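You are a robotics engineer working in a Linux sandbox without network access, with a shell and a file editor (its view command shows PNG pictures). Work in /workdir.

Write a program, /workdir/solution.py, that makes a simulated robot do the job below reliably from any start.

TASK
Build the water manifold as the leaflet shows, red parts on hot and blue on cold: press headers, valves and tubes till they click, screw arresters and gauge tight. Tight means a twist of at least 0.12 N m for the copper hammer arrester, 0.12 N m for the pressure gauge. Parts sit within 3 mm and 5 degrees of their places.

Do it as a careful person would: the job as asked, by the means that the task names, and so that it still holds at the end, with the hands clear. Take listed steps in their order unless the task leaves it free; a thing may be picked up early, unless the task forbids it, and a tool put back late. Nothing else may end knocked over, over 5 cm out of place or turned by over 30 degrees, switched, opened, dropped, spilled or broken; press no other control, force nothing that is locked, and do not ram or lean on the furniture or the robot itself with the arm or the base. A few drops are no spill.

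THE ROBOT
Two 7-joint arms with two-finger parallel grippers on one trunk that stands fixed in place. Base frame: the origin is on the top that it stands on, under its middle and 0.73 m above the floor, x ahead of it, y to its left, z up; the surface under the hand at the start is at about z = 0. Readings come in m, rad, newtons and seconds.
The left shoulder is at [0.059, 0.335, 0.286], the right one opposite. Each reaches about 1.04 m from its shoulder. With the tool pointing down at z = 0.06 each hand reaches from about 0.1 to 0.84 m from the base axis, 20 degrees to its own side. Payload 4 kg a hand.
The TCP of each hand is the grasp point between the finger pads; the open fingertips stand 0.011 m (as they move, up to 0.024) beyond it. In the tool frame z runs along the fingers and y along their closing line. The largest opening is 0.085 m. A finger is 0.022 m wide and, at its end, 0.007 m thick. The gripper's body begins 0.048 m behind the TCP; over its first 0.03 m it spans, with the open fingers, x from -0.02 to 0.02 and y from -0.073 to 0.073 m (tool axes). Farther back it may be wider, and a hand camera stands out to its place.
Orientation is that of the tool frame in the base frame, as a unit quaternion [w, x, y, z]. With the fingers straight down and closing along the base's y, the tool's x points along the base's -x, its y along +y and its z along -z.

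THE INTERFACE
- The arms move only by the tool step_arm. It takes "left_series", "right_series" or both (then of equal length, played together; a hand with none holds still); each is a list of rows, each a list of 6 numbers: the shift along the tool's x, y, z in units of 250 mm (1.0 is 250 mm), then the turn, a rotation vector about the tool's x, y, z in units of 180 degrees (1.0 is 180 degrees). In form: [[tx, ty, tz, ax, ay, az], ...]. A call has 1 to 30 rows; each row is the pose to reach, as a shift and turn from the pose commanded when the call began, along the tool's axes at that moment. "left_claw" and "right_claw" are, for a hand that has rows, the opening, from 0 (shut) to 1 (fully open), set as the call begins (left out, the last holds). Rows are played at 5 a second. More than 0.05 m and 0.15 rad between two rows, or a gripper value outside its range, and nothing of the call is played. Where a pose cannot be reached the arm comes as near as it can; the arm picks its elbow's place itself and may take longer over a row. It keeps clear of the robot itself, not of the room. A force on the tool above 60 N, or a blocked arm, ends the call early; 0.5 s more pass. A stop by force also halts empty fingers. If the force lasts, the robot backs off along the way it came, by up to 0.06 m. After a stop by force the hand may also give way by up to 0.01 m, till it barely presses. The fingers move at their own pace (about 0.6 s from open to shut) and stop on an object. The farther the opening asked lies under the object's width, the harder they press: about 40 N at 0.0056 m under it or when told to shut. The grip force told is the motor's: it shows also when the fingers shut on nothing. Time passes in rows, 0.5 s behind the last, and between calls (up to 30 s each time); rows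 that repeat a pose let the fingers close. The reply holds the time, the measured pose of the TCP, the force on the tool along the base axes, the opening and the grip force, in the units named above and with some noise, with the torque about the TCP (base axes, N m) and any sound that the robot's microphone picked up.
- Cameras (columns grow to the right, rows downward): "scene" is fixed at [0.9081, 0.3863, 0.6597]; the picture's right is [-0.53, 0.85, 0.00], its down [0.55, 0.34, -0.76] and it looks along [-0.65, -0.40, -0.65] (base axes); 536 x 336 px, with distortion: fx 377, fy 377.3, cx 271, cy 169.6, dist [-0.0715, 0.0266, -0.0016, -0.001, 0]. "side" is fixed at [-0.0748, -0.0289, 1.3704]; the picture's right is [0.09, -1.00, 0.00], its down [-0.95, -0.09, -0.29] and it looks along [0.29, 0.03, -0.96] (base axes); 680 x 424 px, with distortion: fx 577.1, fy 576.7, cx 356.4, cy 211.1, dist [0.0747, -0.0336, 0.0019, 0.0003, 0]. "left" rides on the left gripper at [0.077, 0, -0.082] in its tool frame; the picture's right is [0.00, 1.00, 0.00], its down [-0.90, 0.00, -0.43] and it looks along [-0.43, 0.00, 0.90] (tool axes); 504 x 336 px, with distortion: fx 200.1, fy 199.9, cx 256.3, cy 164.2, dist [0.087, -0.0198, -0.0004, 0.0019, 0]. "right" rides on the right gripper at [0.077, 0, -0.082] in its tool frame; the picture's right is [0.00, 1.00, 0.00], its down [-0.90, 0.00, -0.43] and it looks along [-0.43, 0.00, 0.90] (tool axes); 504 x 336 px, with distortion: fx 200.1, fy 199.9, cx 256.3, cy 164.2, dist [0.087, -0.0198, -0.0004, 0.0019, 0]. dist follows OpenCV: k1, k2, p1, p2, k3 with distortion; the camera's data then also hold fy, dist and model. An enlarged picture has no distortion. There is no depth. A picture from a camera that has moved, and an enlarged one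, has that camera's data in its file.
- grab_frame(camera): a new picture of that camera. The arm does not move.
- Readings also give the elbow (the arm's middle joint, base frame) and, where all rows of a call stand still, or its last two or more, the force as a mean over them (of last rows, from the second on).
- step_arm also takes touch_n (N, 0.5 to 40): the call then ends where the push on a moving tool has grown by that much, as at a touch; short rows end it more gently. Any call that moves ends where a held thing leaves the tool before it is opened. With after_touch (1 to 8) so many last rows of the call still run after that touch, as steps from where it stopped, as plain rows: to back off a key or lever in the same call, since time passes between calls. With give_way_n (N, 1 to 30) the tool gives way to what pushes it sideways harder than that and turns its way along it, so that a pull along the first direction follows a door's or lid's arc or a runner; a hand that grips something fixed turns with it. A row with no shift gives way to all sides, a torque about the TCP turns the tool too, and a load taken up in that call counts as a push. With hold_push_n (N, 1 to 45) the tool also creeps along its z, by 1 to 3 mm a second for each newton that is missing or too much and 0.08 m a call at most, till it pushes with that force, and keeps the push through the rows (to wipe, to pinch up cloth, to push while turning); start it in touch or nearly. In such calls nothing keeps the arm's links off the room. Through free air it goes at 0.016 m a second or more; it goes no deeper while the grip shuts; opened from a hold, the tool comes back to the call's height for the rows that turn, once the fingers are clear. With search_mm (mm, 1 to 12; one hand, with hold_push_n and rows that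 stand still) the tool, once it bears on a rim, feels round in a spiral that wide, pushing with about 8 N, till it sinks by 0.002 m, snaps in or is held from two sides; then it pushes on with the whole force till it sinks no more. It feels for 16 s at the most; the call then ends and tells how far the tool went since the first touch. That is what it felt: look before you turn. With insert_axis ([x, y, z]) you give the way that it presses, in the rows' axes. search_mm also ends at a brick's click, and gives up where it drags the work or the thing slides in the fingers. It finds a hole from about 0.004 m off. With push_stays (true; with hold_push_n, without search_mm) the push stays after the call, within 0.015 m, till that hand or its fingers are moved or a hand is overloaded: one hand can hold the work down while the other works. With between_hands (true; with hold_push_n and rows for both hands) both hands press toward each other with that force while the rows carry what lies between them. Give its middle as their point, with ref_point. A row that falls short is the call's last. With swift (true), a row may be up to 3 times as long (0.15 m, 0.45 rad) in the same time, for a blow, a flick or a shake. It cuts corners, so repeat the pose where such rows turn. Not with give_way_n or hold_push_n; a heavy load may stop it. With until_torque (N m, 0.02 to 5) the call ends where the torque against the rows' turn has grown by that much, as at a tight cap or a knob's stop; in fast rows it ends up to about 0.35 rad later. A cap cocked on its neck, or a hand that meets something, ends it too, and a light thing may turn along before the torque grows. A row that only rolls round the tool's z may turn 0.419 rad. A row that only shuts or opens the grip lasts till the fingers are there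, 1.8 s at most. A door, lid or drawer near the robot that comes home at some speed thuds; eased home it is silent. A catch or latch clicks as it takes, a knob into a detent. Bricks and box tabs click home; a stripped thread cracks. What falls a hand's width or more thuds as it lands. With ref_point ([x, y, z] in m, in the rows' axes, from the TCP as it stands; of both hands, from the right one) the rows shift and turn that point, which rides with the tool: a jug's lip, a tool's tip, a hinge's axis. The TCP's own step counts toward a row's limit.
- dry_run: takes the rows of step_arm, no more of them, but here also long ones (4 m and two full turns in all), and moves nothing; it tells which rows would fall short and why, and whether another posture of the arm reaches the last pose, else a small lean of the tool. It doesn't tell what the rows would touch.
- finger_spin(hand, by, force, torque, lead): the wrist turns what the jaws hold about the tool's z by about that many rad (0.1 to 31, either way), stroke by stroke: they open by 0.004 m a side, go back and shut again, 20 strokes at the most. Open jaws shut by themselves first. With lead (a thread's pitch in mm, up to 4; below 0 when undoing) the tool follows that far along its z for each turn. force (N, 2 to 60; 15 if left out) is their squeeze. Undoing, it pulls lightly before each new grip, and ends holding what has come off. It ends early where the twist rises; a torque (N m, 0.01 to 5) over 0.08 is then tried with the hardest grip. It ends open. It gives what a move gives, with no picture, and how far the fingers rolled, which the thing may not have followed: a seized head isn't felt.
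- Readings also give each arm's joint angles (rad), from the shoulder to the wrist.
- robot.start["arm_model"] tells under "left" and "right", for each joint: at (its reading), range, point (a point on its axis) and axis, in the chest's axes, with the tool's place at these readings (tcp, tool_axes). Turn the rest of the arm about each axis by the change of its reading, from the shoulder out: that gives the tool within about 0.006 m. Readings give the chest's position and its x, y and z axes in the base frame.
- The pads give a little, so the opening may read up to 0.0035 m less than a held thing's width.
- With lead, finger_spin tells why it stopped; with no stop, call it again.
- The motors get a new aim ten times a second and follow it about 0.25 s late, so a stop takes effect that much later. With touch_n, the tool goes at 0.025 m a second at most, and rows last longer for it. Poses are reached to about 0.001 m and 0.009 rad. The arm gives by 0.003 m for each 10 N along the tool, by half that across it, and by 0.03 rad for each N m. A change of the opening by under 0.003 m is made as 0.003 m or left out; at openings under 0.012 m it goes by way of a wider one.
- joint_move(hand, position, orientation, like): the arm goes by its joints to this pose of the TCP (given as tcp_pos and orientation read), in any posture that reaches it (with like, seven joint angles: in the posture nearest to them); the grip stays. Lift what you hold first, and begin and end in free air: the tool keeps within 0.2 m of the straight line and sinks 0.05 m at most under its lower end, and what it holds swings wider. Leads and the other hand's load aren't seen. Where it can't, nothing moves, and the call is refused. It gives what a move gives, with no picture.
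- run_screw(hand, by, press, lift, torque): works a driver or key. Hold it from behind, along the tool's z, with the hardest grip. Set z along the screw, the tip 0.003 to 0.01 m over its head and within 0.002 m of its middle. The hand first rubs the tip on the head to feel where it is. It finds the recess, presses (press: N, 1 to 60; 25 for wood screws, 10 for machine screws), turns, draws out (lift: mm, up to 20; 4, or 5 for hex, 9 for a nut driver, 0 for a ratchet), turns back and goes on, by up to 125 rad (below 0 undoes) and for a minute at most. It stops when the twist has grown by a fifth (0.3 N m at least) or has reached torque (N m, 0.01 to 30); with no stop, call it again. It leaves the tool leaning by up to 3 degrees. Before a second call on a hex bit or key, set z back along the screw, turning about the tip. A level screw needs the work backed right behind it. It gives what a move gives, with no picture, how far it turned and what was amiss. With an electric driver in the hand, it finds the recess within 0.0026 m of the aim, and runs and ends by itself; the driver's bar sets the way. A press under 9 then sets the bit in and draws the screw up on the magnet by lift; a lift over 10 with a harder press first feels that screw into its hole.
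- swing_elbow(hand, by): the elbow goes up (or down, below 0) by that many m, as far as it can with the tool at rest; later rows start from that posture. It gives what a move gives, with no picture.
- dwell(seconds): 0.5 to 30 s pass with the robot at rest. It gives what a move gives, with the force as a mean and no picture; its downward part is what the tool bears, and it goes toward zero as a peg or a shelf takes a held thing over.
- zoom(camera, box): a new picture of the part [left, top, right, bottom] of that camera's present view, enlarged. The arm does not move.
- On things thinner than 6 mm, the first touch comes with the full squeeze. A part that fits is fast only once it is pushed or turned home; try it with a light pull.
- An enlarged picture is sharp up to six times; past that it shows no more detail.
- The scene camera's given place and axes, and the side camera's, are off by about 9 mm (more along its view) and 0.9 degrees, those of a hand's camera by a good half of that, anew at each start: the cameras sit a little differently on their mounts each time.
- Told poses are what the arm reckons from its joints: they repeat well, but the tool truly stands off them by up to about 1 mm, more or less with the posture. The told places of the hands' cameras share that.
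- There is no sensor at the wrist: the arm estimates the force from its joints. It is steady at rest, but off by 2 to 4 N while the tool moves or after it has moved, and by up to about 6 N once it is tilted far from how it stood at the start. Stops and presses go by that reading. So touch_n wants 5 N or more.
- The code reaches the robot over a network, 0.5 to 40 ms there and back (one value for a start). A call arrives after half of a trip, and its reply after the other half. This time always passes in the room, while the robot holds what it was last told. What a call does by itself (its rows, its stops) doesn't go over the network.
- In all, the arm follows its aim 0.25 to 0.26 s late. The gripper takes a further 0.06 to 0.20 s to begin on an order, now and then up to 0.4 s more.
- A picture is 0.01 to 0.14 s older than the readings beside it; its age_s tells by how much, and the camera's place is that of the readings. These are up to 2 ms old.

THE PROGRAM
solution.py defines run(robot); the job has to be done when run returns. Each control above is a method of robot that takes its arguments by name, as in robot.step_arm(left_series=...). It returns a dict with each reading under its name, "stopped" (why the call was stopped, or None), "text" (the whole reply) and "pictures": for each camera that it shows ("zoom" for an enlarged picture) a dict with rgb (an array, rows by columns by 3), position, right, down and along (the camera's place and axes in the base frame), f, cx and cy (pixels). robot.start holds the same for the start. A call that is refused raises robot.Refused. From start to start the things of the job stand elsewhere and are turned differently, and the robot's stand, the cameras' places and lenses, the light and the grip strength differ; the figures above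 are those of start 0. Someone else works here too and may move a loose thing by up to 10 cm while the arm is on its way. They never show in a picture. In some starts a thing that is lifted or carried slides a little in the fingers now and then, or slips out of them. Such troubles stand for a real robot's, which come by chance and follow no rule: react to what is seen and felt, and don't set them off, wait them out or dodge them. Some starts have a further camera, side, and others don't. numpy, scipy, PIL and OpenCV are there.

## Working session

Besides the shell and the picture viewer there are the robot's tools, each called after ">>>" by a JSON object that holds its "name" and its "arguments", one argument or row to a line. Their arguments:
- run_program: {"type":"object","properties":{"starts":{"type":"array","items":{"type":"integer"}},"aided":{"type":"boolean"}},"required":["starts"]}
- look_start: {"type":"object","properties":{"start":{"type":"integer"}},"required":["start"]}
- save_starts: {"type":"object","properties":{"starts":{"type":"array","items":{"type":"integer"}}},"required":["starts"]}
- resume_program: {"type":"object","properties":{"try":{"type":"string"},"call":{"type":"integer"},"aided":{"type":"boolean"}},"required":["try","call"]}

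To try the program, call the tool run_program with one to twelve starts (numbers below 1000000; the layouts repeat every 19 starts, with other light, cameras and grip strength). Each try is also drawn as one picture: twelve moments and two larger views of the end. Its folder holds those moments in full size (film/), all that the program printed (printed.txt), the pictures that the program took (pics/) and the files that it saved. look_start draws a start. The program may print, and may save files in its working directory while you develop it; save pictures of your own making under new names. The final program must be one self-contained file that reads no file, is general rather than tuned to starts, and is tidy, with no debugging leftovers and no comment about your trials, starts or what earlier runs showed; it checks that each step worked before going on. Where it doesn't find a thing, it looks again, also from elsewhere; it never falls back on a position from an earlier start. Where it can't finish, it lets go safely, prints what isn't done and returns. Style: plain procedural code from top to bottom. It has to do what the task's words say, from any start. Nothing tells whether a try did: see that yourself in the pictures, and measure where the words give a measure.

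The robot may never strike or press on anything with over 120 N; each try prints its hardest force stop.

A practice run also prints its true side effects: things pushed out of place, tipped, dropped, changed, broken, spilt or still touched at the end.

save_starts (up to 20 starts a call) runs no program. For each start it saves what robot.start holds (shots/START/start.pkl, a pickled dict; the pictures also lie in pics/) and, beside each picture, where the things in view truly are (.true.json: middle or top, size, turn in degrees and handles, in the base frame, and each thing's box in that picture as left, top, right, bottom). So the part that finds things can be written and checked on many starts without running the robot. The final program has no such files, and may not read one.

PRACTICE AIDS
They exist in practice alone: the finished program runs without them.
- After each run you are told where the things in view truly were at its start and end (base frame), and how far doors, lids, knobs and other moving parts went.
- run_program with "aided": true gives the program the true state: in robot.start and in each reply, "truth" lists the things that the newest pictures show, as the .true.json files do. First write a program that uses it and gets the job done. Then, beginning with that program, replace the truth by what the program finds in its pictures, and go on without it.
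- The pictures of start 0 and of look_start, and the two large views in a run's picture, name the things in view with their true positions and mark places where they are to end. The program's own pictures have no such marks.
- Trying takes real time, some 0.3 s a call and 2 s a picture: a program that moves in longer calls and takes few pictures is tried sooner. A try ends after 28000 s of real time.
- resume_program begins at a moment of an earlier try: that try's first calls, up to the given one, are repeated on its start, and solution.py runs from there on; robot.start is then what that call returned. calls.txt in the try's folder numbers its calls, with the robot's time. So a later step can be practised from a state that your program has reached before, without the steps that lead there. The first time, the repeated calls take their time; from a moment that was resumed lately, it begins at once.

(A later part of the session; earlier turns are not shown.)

```bash
cd /workdir && cat src/g_plan.py
```

```text
# ---------------------------------------------------------------- choosing a grasp

SCREWED = ("gauge", "arrester")
# Grasps from above: the point between the pads (mm), the width, the headings of the tool (degrees), and a cost.
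TOP_GRASPS = {
    "header": [((0, y, z), 30, (90, 270), abs(y) / 40 + (z - 24) / 8) for y in (0, -12, 12, -25, 25) for z in (24, 30)],
    "valve": [((0, 0, 44), 25.4, (0, 180), 1.5), ((6.25, 0, 32), 37.9, (90, 270), 0)],
    "arrester": [((0, 0, 85), 26.9, range(0, 360, 30), 0)],
    "gauge": [((0, 0, 38), 48, range(0, 360, 15), 0)],
    "tube": [((0, 0, z), 16, range(0, 360, 30), (z - 58) / 20) for z in (58, 75)],
}
# Grasps across a lying part: the point between the pads, the width, the line that they have to close along, and a cost.
SIDE_GRASPS = {
    "valve": [((6.25, 0, z), 37.9, X, abs(z - 30) / 12) for z in (30, 20, 40)] + [((0, 0, z), 25.4, Y, 1.5) for z in (14, 46)]
             + [((0, 0, z), 25.4, None, 3) for z in (-1, 61)],
    "arrester": [((0, 0, z), 26.9, None, abs(z - 58) / 25) for z in (58, 70, 45, 84, 30)] + [((0, 0, 5), 23, None, 4)],
    "tube": [((0, 0, z), 16, None, abs(z - 50) / 25) for z in (50, 65, 35, 80, 12)],
    "gauge": [((0, 0, 38), 48, None, 0), ((0, 0, 7), 23, None, 2)],
}
NO_PLAN = dict(cost=np.inf)


def upright(part):
    return part["pose"][2, 2] > 0.98


def upside_down(part):
    return part["pose"][2, 2] < -0.98


def perched(part):
    return part.get("perched", False)


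def pinch(frame, width, depth):
    """The tool pointing down the frame's z, with the frame's origin that deep between the fingers."""
    return frame @ DOWN @ shift(z=depth - fingertip(width))


def lying_frame(part):
    """Axes along a lying part, level across it, and upward."""
    axis = part["pose"][:3, 2]
    across = np.cross(Z, axis) / norm(np.cross(Z, axis))
    frame = np.eye(4)
    frame[:3, :3] = np.c_[axis, across, np.cross(axis, across)]
    return frame


def top_grasps(part, pose):
    return [(pinch(pose @ shift(*np.multiply(point, MM)) @ turn(Z * heading * DEG) @ turn(Y * lean * DEG), width * MM, 0.01),
             width * MM, cost + abs(lean) / 5)
            for point, width, headings, cost in TOP_GRASPS[part["kind"]] for heading in headings for lean in (0, -8, 8, -16, 16)]


def side_grasps(part):
    """Grasps across a part that lies or leans. A header is taken by a stub, or by the hexagon under it."""
    kind, pose, ways = part["kind"], part["pose"], []
    frame, floor = lying_frame(part), corners(part)[:, 2].min()
    places = SIDE_GRASPS.get(kind) or [((0, y, 49), 18.5, Y, abs(y) / 30) for y in PORTS[part["name"].split()[0]][-3:-1]]
    for (place, width, line, cost), tilt, roll in itertools.product(places, range(-90, 91, 10), (0, -12, 12, -22, 22, -35, 35)):
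        point, axes = apply(pose, np.array([place]) * MM)[0], frame @ turn(X * roll * DEG) @ turn(Y * tilt * DEG)
        askew = line is not None and abs(axes[:3, 1] @ pose[:3, :3] @ line) < 0.935
        if axes[2, 2] < 0.45 or askew or kind == "header" and (tilt < 0 or roll):
            continue
        depth = min((point[2] - floor - 0.0022 - np.abs(axes[2, :2]) @ [0.011, width * MM / 2 + 0.011]) / axes[2, 2], 0.008)
        for less, heading in itertools.product((0, 0.005) if perched(part) else (0,), (0, np.pi)):
            if depth - less > (0.0012 if roll or less else -0.003):
                ways.append((pinch(shift(*point) @ axes @ turn(Z * heading), width * MM, depth - less), width * MM, cost + abs(roll) / 8 + 200 * less))
    if kind == "valve":
        centre = shift(*pose[:3, 3] + 0.03 * pose[:3, 2]) @ frame
        ways += [(pinch(centre @ turn(X * roll * DEG) @ shift(y=aside) @ turn(Z * heading * DEG), 0.06, depth), 0.06, 1 + (depth < 0) + 200 * abs(aside))
                 for heading in (90, 270) for roll in (0, -8, 8, -16, 16, -30, 30) for depth in (0.005, -0.004) for aside in (0, -0.006, 0.006)]
    return ways


def grasps(part):
    """Ways to take a part as it rests: the tool's pose, the width and a cost."""
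    kind, pose = part["kind"], part["pose"]
    if upright(part):
        return top_grasps(part, pose)
    if not upside_down(part):
        return side_grasps(part)
    point, width = SIDE_GRASPS[kind][0][:2]
    centre = pose @ shift(*np.multiply(point, MM)) @ DOWN
    ways = [(pinch(centre @ turn(Z * heading * DEG) @ turn(Y * lean * DEG), width * MM, depth), width * MM, 0)
            for heading in range(90, 450, 180 if kind == "valve" else 30) for lean in (-55, -40, 40, 55) for depth in (0.006, -0.004)]
    return ways + (top_grasps(part, pose @ END_OVER_END[kind]) if kind in END_OVER_END else [])


def pose_costs(hand, poses, width, things):
    """For each tool pose: what it costs to come down to it, the posture there, and how wide the fingers may open."""
    costs, joints, openings = np.full(len(poses), np.inf), np.zeros((len(poses), 7)), np.zeros(len(poses))
    shut = clearance(place_balls(poses, gripper_balls(width)), things)
    some = np.flatnonzero(shut > 0.0012)
    if len(some):
        options, cost = postures(hand, np.r_[poses[some], shift(z=0.05) @ poses[some]])
        cost = (cost[:len(some)] + cost[len(some):]) / 2
        reached = np.isfinite(cost).any(1)
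        some, options, cost = some[reached], options[:len(some)][reached], cost[reached]
    if len(some):
        best = np.argsort(cost, axis=1)[:, :4]
        options, cost = np.take_along_axis(options, best[..., None], 1), np.take_along_axis(cost, best, 1)
        cost[clearance(forward(hand, options)[1][..., [0, 1, 4, 5, 6], :], things) < 0.005] = np.inf
        gaps = np.minimum(shut[some], [clearance(place_balls(poses[some], gripper_balls(width + extra)), things) for extra in (0.014, 0.007)])
        gaps = np.minimum(gaps, clearance(place_balls(shift(z=0.04) @ poses[some], gripper_balls(width + 0.007)), things))
        tight = np.where(gaps > 0.0012, np.maximum(0.006 - gaps, 0) ** 2 / 0.002 ** 2, np.inf) + [[0], [1.2]]
        costs[some], joints[some] = cost.min(1) + tight.min(0), options[np.arange(len(some)), cost.argmin(1)]
        openings[some] = width + np.where(tight.argmin(0), 0.007, 0.014)
    return costs, joints, openings


def by_width(ways):
    for width in sorted({way[1] for way in ways}):
        yield width, [np.array(column) for column in zip(*[way for way in ways if way[1] == width])]


def ease(part, things):
    """The cost of the easiest grasp of a part among these things."""
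    return min((costs + pose_costs(hand, poses, width, things)[0]).min() for width, (poses, _, costs) in by_width(grasps(part)) for hand in HANDS)


def plan(part, goals, goal_costs, steepest):
    """The best hand, grasp and goal for moving a part, with the tool no further than so steep from upright at the goal."""
    things, best = others(part), NO_PLAN
    goals, goal_costs = goals[np.isfinite(goal_costs)], goal_costs[np.isfinite(goal_costs)]
    ways = [(pose, width, cost, inv(part["pose"]) @ pose) for pose, width, cost in grasps(part)]
    ways = [way for way in ways if len(goals) and (goals[0] @ way[3])[2, 2] < -np.cos(steepest)]
    for hand, (width, (poses, _, costs, holds)) in itertools.product(HANDS, by_width(ways)):
        pick_costs, pick_joints, openings = pose_costs(hand, poses, width, things)
        costs = costs + pick_costs + (2 + poses[:, 2, 2] + (goals[0] @ holds)[:, 2, 2]) ** 2 + 0.7 * (hand != state.get("hand", hand))
        costs += [4 * sum(hand == h and np.abs(hold - old).max() < 0.02 for h, old in part.get("tried", [])) for hold in holds]
        for k in np.argsort(costs)[:12 + 150 // len(goals)]:
            if costs[k] + goal_costs.min() < best["cost"]:
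                place_costs, joints, releases = pose_costs(hand, goals @ holds[k], width, things)
                total = costs[k] + goal_costs + place_costs + 0.2 * np.abs(joints - pick_joints[k]).max(1)
                if total.min() < best["cost"]:
                    best = dict(cost=total.min(), hand=hand, hold=holds[k], grasp=poses[k], width=width, opening=openings[k],
                                goal=goals[total.argmin()], release=releases[total.argmin()], aim="table")
    return best


def plan_mounting(part, target):
    goals = target @ yaws(12 if part["kind"] in ROUND else 1)
    return dict(plan(part, goals, np.zeros(len(goals)), (3 if part["kind"] in SCREWED else 20) * DEG), aim="place")


def free_places(part, rest, target):
    """Poses on free spots of the table that a hand can also reach the part's place on the board from, and their costs."""
    things, spots = others(part), table_spots(0.03)
    ring = np.concatenate([yaws(12)[:, :3, 0] * radius for radius in (0.015, 0.035, 0.06)]) + 0.012 * Z
    spots = spots[clearance(as_balls(spots[:, None] + ring), things) > 0.004]
    spots = spots[on_table(spots, 0.08)]
    costs = []
    for hand in HANDS:
        down = postures(hand, np.array([shift(*spot + 0.08 * Z) @ DOWN @ turn(Z * np.pi) for spot in spots]))[1].min(1)
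        leaning = [pinch(target @ shift(z=0.06) @ turn(Z * a * DEG) @ turn(Y * 10 * DEG), 0.03, 0) for a in range(0, 360, 45)]
        costs.append(down + postures(hand, np.array(leaning))[1].min())
    room = clearance(as_balls(spots[:, None] + 0.16 * Z, 0.15), things)
    costs = np.min(costs, axis=0) + 3 * norm(spots - target[:3, 3], axis=1) + 3 * norm(spots - middle(part), axis=1) - 20 * np.minimum(room, 0)
    poses, pose_cost = [np.zeros((0, 4, 4))], []
    while len(poses) < 8 and np.isfinite(costs).any():
        spot = spots[costs.argmin()]
        poses.append(shift(*spot) @ yaws(18) @ rest)
        pose_cost += [costs.min()] * 18
        costs = np.where(norm(spots - spot, axis=1) < 0.085, np.inf, costs)
    poses = np.concatenate(poses)
    return poses, np.where(room_at(part, shift(z=0.01) @ poses) > 0.012, pose_cost, np.inf)


def room_at(part, poses):
    return clearance(place_balls(poses, as_balls(part["shape"]["skin"])), others(part))


def plan_standing(part, target):
    return plan(part, *free_places(part, np.eye(4), target), 72 * DEG)


def all_rests(part):
    return [rest @ flip for rest in rests(part["name"]) for flip in (np.eye(4), END_OVER_END.get(part["kind"])) if flip is not None]


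def as_it_rests(part):
    """The rest that is nearest to a part's pose; if none is near, the part is only laid level and left to roll."""
    rest = max(all_rests(part), key=lambda pose: pose[2, :3] @ part["pose"][2, :3])
    return rest if rest[2, :3] @ part["pose"][2, :3] > 0.85 else resting(part["name"], rotvec(inv(lying_frame(part)) @ part["pose"]))


def plan_lying(part, target, rest):
    """Lay a part where a hand that leans toward its top can take it to stand it up."""
    goals, costs = free_places(part, rest, target)
    holds = [(cost, inv(rest) @ pose, width) for pose, width, cost in grasps(dict(part, pose=rest))]
    holds = sorted([way for way in holds if -0.8 < way[1][2, 2] < -0.45], key=lambda way: way[0])[:6]
    later = [pose_costs(hand, goals @ hold, width, others(part))[0] for hand in HANDS for _, hold, width in holds]
    return plan(part, goals, costs + np.min(later, axis=0), 60 * DEG) if later else NO_PLAN


def plan_shifting(part, target):
    return plan_lying(part, target, as_it_rests(part))


def plan_laying(part, target):
    options = [plan_lying(part, target, rest) for rest in all_rests(part) if abs(rest[2, 2]) < 0.7]
    return min(options, key=lambda option: option["cost"])


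def plan_fetching(part, target):
    return plan(part, *free_places(part, as_it_rests(part), target), 50 * DEG)


def plan_pushing(part, _):
    """Push a lying part along or across its length with the shut fingers, to where there is room to take it."""
    things, best = others(part), NO_PLAN
    leans = np.array([turn(X * a * DEG) @ turn(Y * b * DEG) @ turn(Z * c * DEG) @ DOWN
                      for a in (0, -20, 20, -35, 35) for b in (0, -20, 20, -35, 35) for c in range(0, 360, 90)])
    fingers = apply(leans, gripper_balls(0)[:FINGER_POINTS, :3])
    for frame, distance in itertools.product(lying_frame(part) @ turn(Y * np.arcsin(part["pose"][2, 2])) @ yaws(4), (0.018, 0.035, 0.06, 0.1, 0.16, 0.23)):
        way = frame[:3, 0] * distance
        if room_at(part, np.array([shift(*way * k / 4) @ part["pose"] for k in np.arange(0.25, 4.1, 0.25)])).min() < -0.002 or not on_table(middle(part)[None] + way, 0.05)[0]:
            continue
        rear = (corners(part) - middle(part)) @ frame[:3, 0]
        for height, hand in itertools.product((0.004, 0.0175), HANDS):
            lowest = fingers[..., 2].min(1)
            front = np.where(fingers[..., 2] < lowest[:, None] + 0.025 - height, fingers[..., 0], -1).max(1)
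            starts = shift(*middle(part)[:2]) @ frame @ leans
            starts[:, :3, 3] += np.outer(rear.min() - 0.004 - front, frame[:3, 0]) + np.outer(height - lowest, Z)
            tips = apply(starts, np.array([[0, 0, fingertip(0)]]))[:, 0]
            starts[:, :3, 3] -= np.outer((tips - middle(part)) @ frame[:3, 1], frame[:3, 1])
            costs = 6 * (1 + starts[:, 2, 2]) + 20 * distance + 100 * height + pose_costs(hand, starts, 0, things + [part])[0]
            for k in np.arange(distance, 0, -0.03) / distance:
                costs[costs < best["cost"]] += pose_costs(hand, shift(*k * way) @ starts[costs < best["cost"]], 0, things)[0] * 0.015 / distance
            if costs.min() < best["cost"]:
                later = ease(dict(part, pose=shift(*way) @ part["pose"]), things)
                if costs.min() + later < best["cost"]:
                    best = dict(cost=costs.min() + later, hand=hand, grasp=starts[costs.argmin()], way=way,
                                goal=shift(*way) @ part["pose"], aim="push")
    return best


def plan_move(part, target):
    """The next move for a part: onto its place, else upright onto a free spot, else to where it can be stood up."""
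    if upright(part):
        planners = (plan_mounting, 0), (plan_standing, 7)
    elif upside_down(part):
        planners = (plan_laying, 0), (plan_fetching, 7)
    else:
        planners = (plan_standing, 0), (plan_shifting, 5), (plan_pushing, 8), (plan_fetching, 12)
    best, detours = NO_PLAN, part.setdefault("detours", [])
    for planner, extra in planners:
        extra *= 1 + 0.6 * detours.count(planner.__name__)
        if best["cost"] > extra + 4:
            option = planner(part, target)
            best = min(best, dict(option, cost=option["cost"] + extra, by=planner.__name__), key=lambda choice: choice["cost"])
    detours.append(best.get("by"))
    return best
```

```bash
cd /workdir && cat src/f_find.py
```

```text
# ---------------------------------------------------------------- finding things

def resting(name, *turns):
    """A thing turned from upright and set down with its middle over the origin."""
    pose = np.linalg.multi_dot([turn(t) for t in turns] + [np.eye(4), np.eye(4)])
    centre = apply(pose, SHAPES[name]["centre"][None] * [0, 0, 1])[0]
    return shift(-centre[0], -centre[1], -apply(pose, SHAPES[name]["corners"])[:, 2].min()) @ pose


def rests(name):
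    """The ways in which a thing may rest, upright first."""
    lie = Y * 90 * DEG
    others = {"header": [[lie], [-lie]], "valve": [[X * -17 * DEG, lie, Z * 90 * DEG]], "arrester": [[lie]], "tube": [[lie]],
              "gauge": [[lie], [2 * lie]]}
    return [resting(name, *turns) for turns in [[]] + others.get(name.split()[-1], [])]


ROUND = ("gauge", "arrester", "tube")
END_OVER_END = {"valve": shift(z=0.06) @ turn(X * np.pi), "tube": shift(z=0.09) @ turn(X * np.pi)}
# The points by which each thing is first spotted, and their colours (None: the thing's own red or blue).
MARKS = {"board": [((-43, 107, 25), "red")], "rack": [((0, 0, 80), None)], "header": [((0, 0, 42), "copper")],
         "gauge": [((0, 0, 48), "white"), ((0, 0, 8), "brass")], "valve": [((0, 0, 30), "brass"), ((21.5, 0, 30), None)],
         "arrester": [((0, 0, 55), "copper")], "tube": [((0, 0, 45), None)]}


def marks(name):
    own, kind = name.split()[0], name.split()[-1]
    return [(np.add(point, Y * PORTS[own][-2] if kind == "header" else 0) * MM, colour or own) for point, colour in MARKS[kind]]


def leeway(name, poses, things, thin=1):
    """How far a thing at each of the poses is from the table and the other things; below zero it overlaps them."""
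    balls = place_balls(poses, as_balls(SHAPES[name]["skin"][::-thin]))
    return np.minimum(clearance(balls, things), balls[..., 2].min(1))


def marked(cells, colour, pictures, things, most):
    """Those of the cells in free space where the pictures agree best on the colour."""
    match, seen = np.zeros((2, len(cells)))
    for picture in pictures:
        strength, weight = evidence(picture, cells, colour)
        match, seen = match + strength * weight, seen + weight
    agreed = match / (seen + 0.3)
    keep = np.flatnonzero(agreed > 0.35)
    keep = keep[clearance(as_balls(cells[keep, None]), things) > 0.003]
    return cells[keep[np.argsort(-agreed[keep])[:most]]]


def put_at(cells, turns, point):
    """The turns, each moved so that its point lies in each of the cells."""
    poses = np.tile(turns, (len(cells), 1, 1))
    poses[:, :3, 3] += (cells[:, None] - apply(turns, point[None])[:, 0]).reshape(-1, 3)
    return poses


def resting_poses(name, pictures, spots, things):
    """For each way of resting, the poses in which a thing has its mark over one of the spots."""
    (point, colour), poses = marks(name)[0], []
    for k, rest in enumerate(rests(name)):
        cells = marked(spots + apply(rest, point[None])[0, 2] * Z, colour, pictures, things, 1500)
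        count = 1 if k == 0 and name.split()[-1] in ROUND else int(12 + 600 * SHAPES[name]["radius"])
        poses.append(put_at(cells, yaws(count) @ rest, point))
    return poses


def fallen_poses(name, pictures, spots, things):
    """For each of its marks, poses in which a thing may have come to lie anyhow, on or against other things."""
    cells = (spots[:, None] + np.arange(0.007, 0.09, 0.005)[:, None] * Z).reshape(-1, 3)
    count, rolls = (500, 1) if name.split()[-1] in ROUND else (200, 14)
    turns = (slants(count)[:, None] @ yaws(rolls)).reshape(-1, 4, 4)
    return [put_at(marked(cells, colour, pictures, things, 700 // (rolls + 2) * 2), turns, point) for point, colour in marks(name)]


def lowness(name, poses):
    """How likely a fallen thing is to have stayed that high above the table or the board, from 0 to 1."""
    centres = apply(poses, SHAPES[name]["centre"][None])
    floor = np.where(clearance(as_balls(centres * [1, 1, 0] + 0.012 * Z), [state["board"]]) < 0.005, 0.0155, 0)
    least = min(apply(rest, SHAPES[name]["centre"][None])[0, 2] for rest in rests(name))
    return np.exp(-np.maximum(centres[:, 0, 2] - floor - least - 0.006, 0) / 0.08)


def search(name, poses, pictures, things, freedom, most):
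    """The likeliest of the poses that rest on something and are clear of the known things, polished, the best first."""
    model = SHAPES[name]
    for thin, count in ((15, 20000), (3, 2000)):
        scores = np.concatenate([likeness(name, poses[i:i + 20000], pictures, thin) for i in range(0, len(poses), 20000)] + [[]])
        scores = scores * lowness(name, poses) if freedom is ANYHOW and len(poses) else scores
        poses = poses[np.argsort(-scores)[:min(count, (scores > 0.3).sum())]]
        gap = leeway(name, poses, things, thin // 3) if len(poses) else np.zeros(0)
        poses = poses[(gap > -0.005) & (gap < 0.003 + thin / 2000)]
    found = []
    while len(poses) and len(found) < most:
        found.append(polish(name, poses[0], pictures, things, freedom))
        ends = apply(poses, model["centre"] + 0.6 * model["radius"] * (Z[None] if name.split()[-1] in ROUND else np.eye(3)))
        poses = poses[norm(ends - ends[0], axis=2).max(1) > 0.4 * min(model["radius"], 0.05)]
    return sorted(found, key=lambda pair: -pair[0])


def polish(name, pose, pictures, things, freedom):
    steps = np.diag(np.r_[1, 1, 1, np.full(3, 1 / SHAPES[name]["radius"])])[freedom > MM]
    steps = np.r_[np.zeros((1, 6)), steps, -steps]
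    steps = np.unique((steps[:, None] + steps).reshape(-1, 6), axis=0)
    for size in (0.002, 0.002, 0.001, 0.0007):
        frame = shift(*apply(pose, SHAPES[name]["centre"][None])[0])
        trials = np.array([twist(frame, size * values) @ pose for values in steps])
        scores = likeness(name, trials, pictures) + 50 * np.minimum(leeway(name, trials, things, 2) + 0.0015, 0)
        pose = trials[scores.argmax()]
    return scores.max(), pose


def rate(name, candidates, pictures, freedom):
    """Things at the candidates' poses, each rated by both its colours and its outline, the best first."""
    rated = []
    for score, pose in candidates:
        if score > 0.4:
            item = dict(thing(name, pose), perched=freedom is ANYHOW)
            fit([item], pictures, freedom, reaches=(5, 3, 2, 1))
            strength = np.concatenate([outline_strength(picture, item) for picture in pictures])
            score = likeness(name, item["pose"][None], pictures)[0]
            item["rating"] = score * strength.sum() / (len(strength) + 30) * (lowness(name, item["pose"][None])[0] if perched(item) else 1)
            item["dev"] = np.round([score, strength.sum() / (len(strength) + 30), len(strength)], 2)  #dev
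            rated.append(item)
    return sorted(rated, key=lambda item: -item["rating"])


def detect(name, count, pictures, spots, least, freedom=ON_TABLE):
    """Up to so many new things of this name over the spots, rated at least that well."""
    things, found, candidates = others(None), [], []
    note_known(pictures, things)
    for poses in (resting_poses if freedom is ON_TABLE else fallen_poses)(name, pictures, spots, things):
        candidates += search(name, poses, pictures, things, freedom, 20 if freedom is ANYHOW else 2 * count + 4)
    for item in rate(name, candidates, pictures, freedom):
        gap = leeway(name, item["pose"][None], things + found)[0]
        if VERBOSE: log("   cand", name, item["rating"], item["dev"], gap * 1000, pp(item["pose"]))  #dev
        if len(found) < count and item["rating"] > least and abs(gap) < 0.005:
            found.append(item)
            log("found", name, item["rating"], pp(item["pose"]), item["dev"])  #dev
    return found


def grid(low, high, spacing=0.005):
    return np.array([(x, y, 0.0) for x in np.arange(low[0], high[0], spacing) for y in np.arange(low[1], high[1], spacing)])


def table_spots(spacing=0.005):
    """Points on the bare table top round the board."""
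    spots = apply(state["board"]["pose"], grid(*TABLE, spacing))
    fixed = [item for item in state["things"] if not item.get("loose")]
    return spots[clearance(as_balls(spots[:, None] + 0.012 * Z), fixed) > 0]


def view(hand, point, distance, used):
    """Look at a point from above, facing otherwise than in the used poses. Returns the pictures, none if it can't be done."""
    turns = np.concatenate([yaws(18) @ turn(Y * pitch * DEG) @ DOWN for pitch in (0, -15, -30)])
    eyes = turns @ state["mount"][hand]
    poses = turns.copy()
    poses[:, :3, 3] = point - distance * eyes[:, :3, :3] @ [0, -0.26, 0.966] - eyes[:, :3, 3]
    joints, cost = postures(hand, poses)
    cost = (cost + 0.3 * np.abs(joints - reading(hand, "joint angles")).max(-1)).min(1) + 8 * (1 + poses[:, 2, 2])
    cost += sum(np.maximum(poses[:, :3, 0] @ pose[:3, 0], 0) for pose in used)
    cost[clearance(place_balls(poses, gripper_balls(0.085)), others(None)) < 0.035] = np.inf
    if cost.min() > 8:
        return []
    try:
        park(other_hand(hand))
        travel(hand, poses[cost.argmin()])
    except Trouble:
        return []
    used.append(poses[cost.argmin()])
    return [take(hand, (0, 0, 290, 193)), take(hand, (214, 0, 504, 193))]


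def find_board():
    """Look for the board from high up, keeping above all that may stand on the table."""
    unknown = dict(pose=np.eye(4), shape=shape(block((150, 900), (-900, 900), (0, 280))))
    pictures = []
    for hand, y in (("left", 0.05), ("left", 0.4), ("left", 0.22), ("right", -0.2), ("left", 0.65), ("right", -0.5)):
        state["things"].append(unknown)
        pictures += view(hand, np.array([0.3, y, 0]), 0.5, [p["tool"] for p in pictures])
        state["things"].pop()
        note_known(pictures, others(None))
        poses = resting_poses("board", pictures, grid((0.05, -0.7), (0.65, 0.9)), others(None))[0] if pictures else np.zeros((0, 4, 4))
        for score, pose in search("board", poses, pictures, others(None), ON_TABLE, 4)[:1]:
            board = thing("board", pose)
            log("board", score, pp(pose))  #dev
            if score > 0.7 and fit([board], pictures, reaches=(12, 8, 5, 3))[0] > 0.3:
                return board
    raise Trouble("the board was not found")


# Rounds of looking: from how far, at which places, and how well a sighting has to be rated after each.
SURVEY_VIEWS = ((0.36, ((0, 0.05), (0.2, 0.26), (0, 0.32), (-0.2, 0.32), (-0.14, 0.1), (0.14, 0.1)), 0.42),
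                (0.3, ((0.26, 0.35), (0.17, 0.15), (0, 0.42), (-0.25, 0.4), (-0.22, 0.15)), 0.34),
                (0.27, ((0.3, 0.25), (0.12, 0.3), (0, 0.22), (-0.12, 0.25), (-0.1, 0.44), (-0.16, 0.04)), 0.2))


def look_at(points, distance):
    """Pictures of the points, each facing another way, by the hand that is at work or else by the other."""
    pictures, used = [], []
    for point in points:
        for hand in sorted(HANDS, key=lambda hand: hand != state.get("hand")):
            if more := view(hand, point, distance, used):
                pictures, state["hand"] = pictures + more, hand
                break
    return pictures


def look_round(distance, places):
    """Pictures of places round the board (x, y in its frame), each by the hand on that side, else by the other."""
    pictures, left_over = [], []
    for hand in HANDS:
        used = []
        for x, y in left_over + [(x, y * SIDE[hand]) for x, y in places]:
            more = view(hand, apply(state["board"]["pose"], np.array([[x, y, 0]]))[0], distance, used)
            left_over = left_over + [(x, y)] * (not more and hand == "left")
            pictures += more
        pictures.append(take(hand, (60, 130, 444, 336)))
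    return pictures


def survey():
    """Find all the things, and from the same pictures how the hand cameras sit on their mounts."""
    state["board"] = board = find_board()
    state["things"] += [board, thing("leaflet", board["pose"] @ LEAFLET_PLACE), thing("neighbours", board["pose"])]
    unknown = dict(pose=board["pose"], shape=shape(block((-300, 400), (-500, 400), (0, 105))))
    wanted = {"red rack": 1, "blue rack": 1, "arrester": 2, "blue header": 1, "red header": 1, "red valve": 3, "blue valve": 3, "gauge": 1}
    pictures, found = [], [board]
    for distance, places, least in SURVEY_VIEWS:
        state["things"].append(unknown)
        pictures += look_round(distance, places)
        state["things"].pop()
        fit(found, pictures, reaches=(12, 8, 5, 3, 2, 1.5) if len(found) == 1 else (2.5, 1.5, 1), calibrate=True)
        for bar in (0.5, least):
            for name in [name for name in wanted if wanted[name]]:
                for item in detect(name, wanted[name], pictures, table_spots(), bar):
                    item["loose"] = item["kind"] != "rack"
                    state["things"].append(item)
                    found.append(item)
                    wanted[name] -= 1
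            fit(found, pictures, reaches=(2.5, 1.5, 1), calibrate=True)
        log("survey", pp(board["pose"]), [pp(state["mount"][h]) for h in HANDS], wanted)  #dev
        if not any(wanted.values()):
            break
    for rack in [item for item in found if item["kind"] == "rack"]:
        rack["shape"] = SHAPES["rack"]
        state["things"] += [dict(thing(rack["name"].replace("rack", "tube"), rack["pose"] @ shift(x * MM, 0, 0.006)), loose=True)
                            for x in RACK_SLOTS]
```

```bash
cd /workdir && cat src/e_vision.py; cat mock.py
```

```text
# ---------------------------------------------------------------- seeing

def ramp(value, low, high):
    return np.clip((value - low) / (high - low), 0, 1)


def colour_maps(rgb):
    """How well each pixel fits each material, after balancing the colours on the grey of the table."""
    pixels = rgb.reshape(-1, 3)[::7] + 1
    grey = np.ones(3)
    for tolerance in (0.3, 0.15):
        balanced = pixels / grey
        pale = (np.ptp(balanced, axis=1) < tolerance * balanced.max(1)) & (pixels.max(1) > 70)
        if pale.mean() > 0.03:
            grey = np.median(pixels[pale] / pixels[pale].mean(1, keepdims=True), axis=0)
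    level = np.percentile(pixels[pale].mean(1), 60) if pale.mean() > 0.03 else 160
    hue, saturation, value = cv2.split(cv2.cvtColor((rgb / (grey * level)).astype(np.float32), cv2.COLOR_RGB2HSV))
    hue = np.where(hue > 300, hue - 360, hue)
    lit = ramp(value, 0.08, 0.2)
    around = cv2.resize(cv2.medianBlur((value[::6, ::6] * 120).clip(0, 255).astype(np.uint8), 21), value.shape[::-1]) / 120
    white = ramp(value / np.maximum(around, 0.9), 1.03, 1.15) * ramp(saturation, 0.25, 0.12)
    return dict(red=ramp(hue, -30, -18) * ramp(hue, 15, 9) * ramp(saturation, 0.25, 0.45) * lit,
                copper=ramp(hue, 7, 13) * ramp(hue, 34, 28) * ramp(saturation, 0.3, 0.55) * lit,
                brass=ramp(hue, 24, 31) * ramp(hue, 68, 58) * ramp(saturation, 0.35, 0.65) * lit,
                wood=ramp(hue, 20, 28) * ramp(hue, 62, 52) * ramp(saturation, 0.12, 0.22) * ramp(saturation, 0.85, 0.65),
                blue=ramp(hue, 190, 205) * ramp(hue, 255, 240) * ramp(saturation, 0.2, 0.4) * lit,
                dark=ramp(value, 0.7, 0.45) * ramp(saturation * value, 0.2, 0.1),
                white=white, dim=1 - white)


def prepare(hand, tool_pose, width, shot):
    rgb = cv2.GaussianBlur(shot["rgb"].astype(np.float32), (0, 0), 0.8)
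    picture = dict(hand=hand, tool=tool_pose, rgb=rgb, f=shot["f"], centre=np.array([shot["cx"], shot["cy"]]),
                   size=np.array(rgb.shape[1::-1]), fingers=gripper_thing(tool_pose, width),
                   colours={colour: (255 * fits).astype(np.uint8) for colour, fits in colour_maps(rgb).items()})
    picture.update(raw=shot["rgb"], cx=shot["cx"], cy=shot["cy"], width=width)  #dev
    covered = np.zeros(rgb.shape[:2], np.uint8)
    for piece in picture["fingers"]["shape"]["solids"]:
        outline = cv2.convexHull(project(picture, apply(tool_pose, piece["points"])).astype(np.int32))
        cv2.fillConvexPoly(covered, outline, 1)
    picture["free"] = np.pad(covered[1:-1, 1:-1] == 0, 1)
    return picture


def take(hand, box):
    shot = call("zoom", camera=hand, box=[int(v) for v in box])["pictures"]["zoom"]
    keep(hand, shot)  #dev
    return prepare(hand, tool(hand), float(reading(hand, "gripper_width")), shot)


def take_of(hand, points):
    """An enlarged picture that holds the points."""
    lens = state["robot"].start["pictures"][hand]
    local = apply(inv(tool(hand) @ state["mount"][hand]), points)
    flat = np.clip(local[:, :2] / np.maximum(local[:, 2:], 0.02), -1.3, 1.3)
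    square = (flat ** 2).sum(1, keepdims=True)
    pixels = flat * (1 + lens["dist"][0] * square + lens["dist"][1] * square ** 2) * lens["f"] + [lens["cx"], lens["cy"]]
    size = np.array(lens["rgb"].shape[1::-1])
    half = size / 2 * np.clip(((np.ptp(pixels, axis=0) + 30) / size).max(), 0.2, 1)
    centre = np.clip((pixels.max(0) + pixels.min(0)) / 2, half, size - half)
    return take(hand, np.r_[centre - half, centre + half].round())


def camera(picture):
    return picture["tool"] @ state["mount"][picture["hand"]]


def project(picture, points):
    pose = camera(picture)
    local = (points - pose[:3, 3]) @ pose[:3, :3]
    return local[..., :2] / np.maximum(local[..., 2:], 0.005) * picture["f"] + picture["centre"]


def pixel_index(picture, points):
    pixels = np.clip(project(picture, points) + 0.5, 0, picture["size"] - 1).astype(int)
    return pixels[..., 1], pixels[..., 0]


def first_hit(origin, rays, things):
    """For each ray, in lengths of the ray, where it first meets one of the things, and the colour there."""
    depth, colour = np.full(len(rays), np.inf), np.full(len(rays), "", object)
    unit = rays / norm(rays, axis=1, keepdims=True)
    for item in things:
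        start, local = apply(inv(item["pose"]), origin[None])[0], unit @ item["pose"][:3, :3]
        for piece in item["shape"]["solids"]:
            to_centre = piece["centre"] - start
            near = np.flatnonzero(to_centre @ to_centre - (local @ to_centre) ** 2 < piece["half"] @ piece["half"])
            if len(near):
                slope = local[near] @ piece["planes"][:, :3].T + 1e-12
                reach = -(piece["planes"][:, :3] @ start + piece["planes"][:, 3]) / slope
                enter, leave = np.where(slope < 0, reach, 0).max(1), np.where(slope > 0, reach, np.inf).min(1)
                hit = (enter < leave) & (enter < depth[near]) & (enter > 0)
                depth[near[hit]], colour[near[hit]] = enter[hit], piece["colour"] or "other"
    return depth / norm(rays, axis=1), colour


def note_known(pictures, things):
    """Note for the pixels of each picture how far off the known things are there, and how much of each colour they explain."""
    for picture in pictures:
        pose, (width, height) = camera(picture), picture["size"]
        pixels = np.stack(np.meshgrid(np.arange(1, width, 3), np.arange(1, height, 3)), -1)
        rays = as_balls((pixels.reshape(-1, 2) - picture["centre"]) / picture["f"], 1) @ pose[:3, :3].T
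        depth, label = (values.reshape(pixels.shape[:2]) for values in first_hit(pose[:3, 3], rays / norm(rays, axis=1)[:, None], things))
        picture["depth"], picture["fresh"] = depth, {}
        for colour, fits in picture["colours"].items():
            usual = np.zeros(label.shape, np.float32)
            for known in set(label.ravel()) - {"", "other"} if colour != "dim" else ():
                usual[label == known] = 1 if known == colour else fits[1::3, 1::3][label == known].mean() / 255
            picture["fresh"][colour] = (1 - 0.6 * cv2.dilate(usual, np.ones((3, 3)))) / 255


def evidence(picture, points, colour):
    """How well the picture shows this colour at the points, and whether they are in sight."""
    rows, columns = pixel_index(picture, points)
    open_ = picture["depth"][rows // 3, columns // 3] > norm(points - camera(picture)[:3, 3], axis=-1) - 0.006
    return picture["colours"][colour][rows, columns] * picture["fresh"][colour][rows // 3, columns // 3], picture["free"][rows, columns] & open_


SIGHTS = slants(150)[:, :3, 2]


@functools.lru_cache(None)
def looks(name):
    """For each colour of a thing: points that have it, and how well each of them shows from each direction."""
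    model, result = SHAPES[name], {}
    for colour in sorted({piece["colour"] for piece in model["solids"]} - {None}):
        points, normals = (values[:90] for values in spread([piece for piece in model["solids"] if piece["colour"] == colour], model["solids"]))
        facing = SIGHTS @ normals.T
        hidden = [first_hit(sight, points - sight, [thing(name, np.eye(4))])[0] < 0.998 for sight in SIGHTS] & (facing > -0.05)
        result[colour] = points, ramp(facing, 0.2, 1) * ~((SIGHTS @ SIGHTS.T > np.cos(20 * DEG)) @ hidden)
    if name == "gauge":
        # The dial is told from other bright patches by the dimmer ring round it.
        result["dim"] = slants(45)[:, :3, 1] * 0.03 + 0.048 * Z, np.outer(np.maximum(SIGHTS[:, 2], 0), np.ones(45))
    return result


def likeness(name, poses, pictures, thin=1):
    """How well the colours in the pictures fit a thing at each of the poses, from 0 to 1."""
    model = SHAPES[name]
    centres = apply(poses, model["centre"][None])[:, 0]
    match, seen = np.zeros((2, len(poses), len(looks(name))))
    for picture in pictures:
        pixels = project(picture, centres)
        near = np.flatnonzero((np.abs(pixels - picture["size"] / 2) < picture["size"] / 2 + 3 * model["radius"] * picture["f"]).all(1))
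        towards = np.einsum("nji,nj->ni", poses[near, :3, :3], camera(picture)[:3, 3] - centres[near])
        sight = (towards @ SIGHTS.T).argmax(1)
        for k, (colour, (points, shown)) in enumerate(looks(name).items()):
            value, weight = evidence(picture, apply(poses[near], points[::thin]), colour)
            weight = weight * shown[sight, ::thin] / (towards ** 2).sum(1, keepdims=True)
            match[near, k] += (weight * value).sum(1)
            seen[near, k] += weight.sum(1)
    doubt = 0.1 * seen.mean(1, keepdims=True) + 1
    fits = np.log((match + 0.3 * doubt) / (seen + doubt) + 0.03)
    return np.exp(np.average(fits, axis=1, weights=0.25 + seen / (seen + doubt))) * (seen.sum(1) > 0)


def outline(picture, item):
    """The points of a thing's outline that a picture should show, their outward normals and the colours inside them."""
    eye, points, normals = camera(picture)[:3, 3], [], []
    for piece in item["shape"]["solids"]:
        if piece["sharp"]:
            rim = apply(item["pose"], piece["points"])
            rim = rim[cv2.convexHull(project(picture, rim).astype(np.float32), returnPoints=False)[:, 0]]
            sides = np.roll(rim, -1, 0) - rim
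            marks = np.r_[0, np.cumsum(norm(sides, axis=1))]
            at = np.arange(0, marks[-1], 0.0015 + marks[-1] / 300)
            k = np.searchsorted(marks, at, "right") - 1
            points.append(rim[k] + sides[k] * ((at - marks[k]) / np.diff(marks)[k])[:, None])
            normal = np.cross(sides[k], points[-1] - eye)
            normals.append(normal / norm(normal, axis=1, keepdims=True) * np.sign((normal * (points[-1] - rim.mean(0))).sum(1))[:, None])
    points, normals = np.concatenate(points), np.concatenate(normals)
    keep = (np.abs(project(picture, points) - picture["size"] / 2) < picture["size"] / 2 - 5).all(1)
    points, normals = points[keep], normals[keep]
    if not len(points):
        return points, normals, np.zeros(0, object)
    near = [other for other in others(item) if "name" in item and
            norm(middle(other) - middle(item)) < other["shape"]["radius"] + item["shape"]["radius"] + 0.08]
    scene = [item, picture["fingers"]] + near
    inner_depth, inner = first_hit(eye, points - 0.0003 * normals - eye, scene)
    outer_depth, outer = first_hit(eye, points + 0.0012 * normals - eye, scene)
    slack = 0.005 / norm(points - eye, axis=1)
    keep = (inner_depth > 1 - slack) & (outer_depth > 1 - slack / 2) & (inner != outer)
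    return points[keep], normals[keep], inner[keep]


def outline_edges(picture, item, reach):
    """Find in the picture the edges along a thing's outline: its points, their outward normals and how far off each is."""
    eye, (points, normals, inner) = camera(picture)[:3, 3], outline(picture, item)
    if not len(points):
        return points, normals, np.zeros(0)
    pixel = np.median(norm(points - eye, axis=1)) / picture["f"]
    offsets = np.arange(-int(2 * reach / pixel) - 5, int(2 * reach / pixel) + 6) * pixel / 2
    line = project(picture, points[:, None] + offsets[:, None] * normals[:, None]).astype(np.float32)
    values = cv2.remap(picture["rgb"], line[..., 0], line[..., 1], cv2.INTER_LINEAR)
    contrast = norm(values[:, 4:] - values[:, :-4], axis=2)
    for colour in set(inner) & set(picture["colours"]):
        mine = inner == colour
        fits = cv2.remap(picture["colours"][colour], line[mine, :, 0], line[mine, :, 1], cv2.INTER_LINEAR) / 255
        contrast[mine] *= 0.5 + np.clip(cv2.blur(fits[:, :-4] - fits[:, 4:], (5, 1)), -0.2, 0.5)
    offsets = offsets[2:-2]
    best = (contrast * np.exp(-0.5 * (offsets / (reach + pixel)) ** 2))[:, 1:-1].argmax(1) + 1
    before, peak, after = (contrast[np.arange(len(best)), best + k] for k in (-1, 0, 1))
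    refined = offsets[best] + pixel / 2 * np.clip((after - before) / np.maximum(4 * peak - 2 * before - 2 * after, 1e-6), -1, 1)
    return points, normals, np.where(peak > 5, refined, np.nan)


def outline_strength(picture, item):
    """For points along a thing's outline, how clearly an edge runs along it there, from 0 to 1."""
    points, normals, _ = outline(picture, item)
    centres = project(picture, points)
    across = project(picture, points + MM * normals) - centres
    across /= norm(across, axis=1, keepdims=True)
    line = (centres[:, None] + np.arange(-1, 1.1, 0.5)[:, None] * across[:, None]).astype(np.float32)
    if not len(line):
        return np.zeros(0)
    gx, gy = (cv2.remap(cv2.Scharr(picture["rgb"], -1, *way) / 32, line[..., 0], line[..., 1], cv2.INTER_LINEAR) for way in ((1, 0), (0, 1)))
    ax, ay = across.T[..., None, None]
    return ramp(norm(gx * ax + gy * ay, axis=2) - 1.5 * norm(gx * ay - gy * ax, axis=2), 1, 8).max(1)


def twist(frame, values):
    return frame @ shift(*values[:3]) @ turn(values[3:]) @ inv(frame)


ON_TABLE = np.array([5 * MM, 5 * MM, 0.02 * MM, 0.02 * DEG, 0.02 * DEG, 10 * DEG])
ANYHOW = np.array([4 * MM] * 3 + [8 * DEG] * 3)
MOUNT_DOUBT = np.array([4 * MM] * 3 + [1 * DEG] * 3)


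def fit(items, pictures, freedom=ON_TABLE, axes=np.eye(4), reaches=(4, 2.5, 1.5, 1, 1), calibrate=False):
    """Move things till their outlines lie on the edges in the pictures; with calibrate, the cameras on their mounts too.
    The freedom tells how far they may be off along and about the axes. Returns the share of each outline that was found."""
    frames = [shift(*middle(item) - axes[:3, 3]) @ axes for item in items]
    starts, mounts = [item["pose"] for item in items], dict(state["mount"])
    doubt = np.concatenate([freedom] * len(items) + [MOUNT_DOUBT * (1 if calibrate else 1e-4)] * 2)
    values = np.zeros(len(doubt))
    for reach in np.array(reaches) * MM:
        rows, errors, weights, found = [np.zeros((0, len(values)))], [[]], [[]], [[] for _ in items]
        pairs = [(picture, k, item) for picture in pictures for k, item in enumerate(items)]
        for picture, k, item in pairs + [(picture, None, picture["fingers"]) for picture in pictures if calibrate]:
            points, normals, offsets = outline_edges(picture, item, reach if k is not None else min(reach, 0.004))
            eye = camera(picture)
            pixel = norm(points - eye[:3, 3], axis=1) / picture["f"]
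            row, m = np.zeros((len(points), len(values))), len(items) + HANDS.index(picture["hand"])
            moved = [(m, eye, -1)]
            if k is not None:
                moved.append((k, frames[k], 1))
                found[k] += list(np.abs(offsets) < 0.0005 + pixel)
            for column, frame, sign in moved:
                lever = np.cross(points - frame[:3, 3], normals)
                row[:, 6 * column:6 * column + 6] = sign * np.c_[normals @ frame[:3, :3], lever @ frame[:3, :3]]
            good = np.isfinite(offsets)
            rows.append(row[good])
            errors.append(offsets[good])
            weights.append(min(1, 30 / max(len(points), 1)) / (0.0002 + 0.4 * pixel[good]) ** 2)
        rows, errors, weights = np.concatenate(rows), np.concatenate(errors), np.concatenate(weights)
        change = np.zeros(len(values))
        for scale in (1, 0.6, 0.4, 0.3):
            robust = weights / (1 + ((errors - rows @ change) / (scale * reach + 0.0001)) ** 2) ** 2
            change = np.linalg.solve(rows.T @ (rows * robust[:, None]) + np.diag(doubt ** -2), rows.T @ (robust * errors) - values / doubt ** 2)
        values += change
        for k, item in enumerate(items):
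            item["pose"] = twist(frames[k], values[6 * k:6 * k + 6]) @ starts[k]
        for hand, correction in zip(HANDS, values[-12:].reshape(2, 6)):
            state["mount"][hand] = mounts[hand] @ twist(np.eye(4), correction) if calibrate else mounts[hand]
    return [np.sum(hits) / (len(hits) + 5) for hits in found]
"""mock.py start seed p : run the job code on a crude kinematic stand-in (catches Python errors and planning dead ends only)"""
exec(open('/workdir/vis.py').read())
exec(open('/workdir/tmp/world.py').read())
import random
s,seed,PDROP=int(sys.argv[1]),int(sys.argv[2]),float(sys.argv[3]); rnd=random.Random(seed)
S=pickle.load(open(f'shots/{s}/start.pkl','rb')); SHOT=pickle.load(open('runs/017_start0/pics.pkl','rb'))[40]
class Robot:
    class Refused(Exception): pass
    start=S
    def __init__(s_): s_.r={k:v for k,v in S.items() if k.startswith(('left_','right_','clock'))}; s_.n=0
    def put(s_,h,T,j):
        s_.r.update({h+'_tcp_pos':list(T[:3,3]),h+'_orientation':list(np.roll(Rotation.from_matrix(T[:3,:3]).as_quat(),1)),h+'_joint angles':list(j)})
    def reply(s_,**k): s_.r['clock']+=2; return dict(dict(s_.r,stopped=None,text='',heard=None),**k)
    def slip(s_,h):
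        p=[t for t in state['things'] if 'hold' in t]
        if p and s_.r[h+'_gripper_width']>0.005 and rnd.random()<PDROP:
            s_.r[h+'_gripper_width']=0.0; p[0]['dropped']=True; return 'the held thing left the tool'
    def step_arm(s_,**a):
        h='left' if 'left_series' in a else 'right'; rows=np.array(a[h+'_series']); assert len(rows)<=30
        d=np.diff(np.r_[np.zeros((1,6)),rows],axis=0); assert norm(d[:,:3],axis=1).max()*.25<=0.05 and norm(d[:,3:],axis=1).max()*np.pi<=0.15
        T=tool(h)@shift(*rows[-1,:3]*.25)@turn(rows[-1,3:]*np.pi)
        if 'touch_n' in a and any('hold' in t for t in state['things']) and T[2,3]<tool(h)[2,3]-0.01: T[2,3]+=0.008
        (j,),(c,)=nearest_postures(h,T,reading(h,'joint angles')); s_.put(h,T,j if np.isfinite(c) else (print('OUT OF REACH',h,pp(T),LOG[-1][:150]),reading(h,'joint angles'))[1])
        if h+'_claw' in a:
            s_.r[h+'_gripper_width']=a[h+'_claw']*.085 or (CUR.get('width',0) if not any('hold' in t for t in state['things']) and CUR.get('gripping') else 0); return s_.reply()
        return s_.reply(heard='snap' if a.get('hold_push_n',0)>20 and rnd.random()<0.8 else None,stopped=None if len(a)>1 else s_.slip(h))
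    def joint_move(s_,hand,position,orientation,like):
        T=shift(*position); T[:3,:3]=Rotation.from_quat(np.roll(orientation,-1)).as_matrix(); s_.put(hand,T,like); return s_.reply(stopped=s_.slip(hand))
    def zoom(s_,camera,box): return dict(pictures=dict(zoom=dict(rgb=SHOT['rgb'],f=SHOT['f'],cx=SHOT['cx'],cy=SHOT['cy'])),stopped=None,text='')
    def finger_spin(s_,hand,**a): s_.r[hand+'_gripper_width']+=0.008; return s_.reply(stopped='the twist reached the torque asked')
    def dwell(s_,**a): return s_.reply()
CUR={}; keep=lambda *a:0; dump=lambda:0
_grip,_fit,_measure,_recognise=grip,fit,measure,recognise
def grip(hand,part,grasp,m):
    CUR.update(width=m['width'],gripping=True)
    try: _grip(hand,part,grasp,m)
    finally: CUR['gripping']=False
def fit(items,pictures,*a,**k):
    P=[i['pose'] for i in items]; M=dict(state['mount']); _fit(items,pictures[:1],*a,**dict(k,reaches=(1,))); state['mount']=M
    for i,p in zip(items,P): i['pose']=p.copy()
    return [0.9]*len(items)
def measure(hand,part):
    _measure(hand,part); part['pose']=part['pose']@turn(Z*rnd.choice([0,0,0.1])*(part['kind']=='valve' and not part['loose'])); return True
def recognise(part,pictures,spots,least):
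    if rnd.random()<0.3: return None
    for _ in range(300):
        T=shift(*rnd.choice(spots))@turn(Z*rnd.random()*6.28)@rnd.choice(rests(part['name'])[1:])
        if leeway(part['name'],T[None],others(part))[0]>-0.0005 and on_table(T[:3,3][None],0.04)[0]: return dict(thing(part['name'],T),rating=rnd.random())
def survey():
    things=state['things']; saved=dict(state); world(s); saved.update(things=state['things'],board=state['board']); state.update(saved)
t0=time.time(); run(Robot())
print(s,len(TRACE),'calls',len(state['done'])-1,'done','%.0fs'%(time.time()-t0)); open(f'tmp/mock{s}.txt','w').write('\n'.join(LOG))
```

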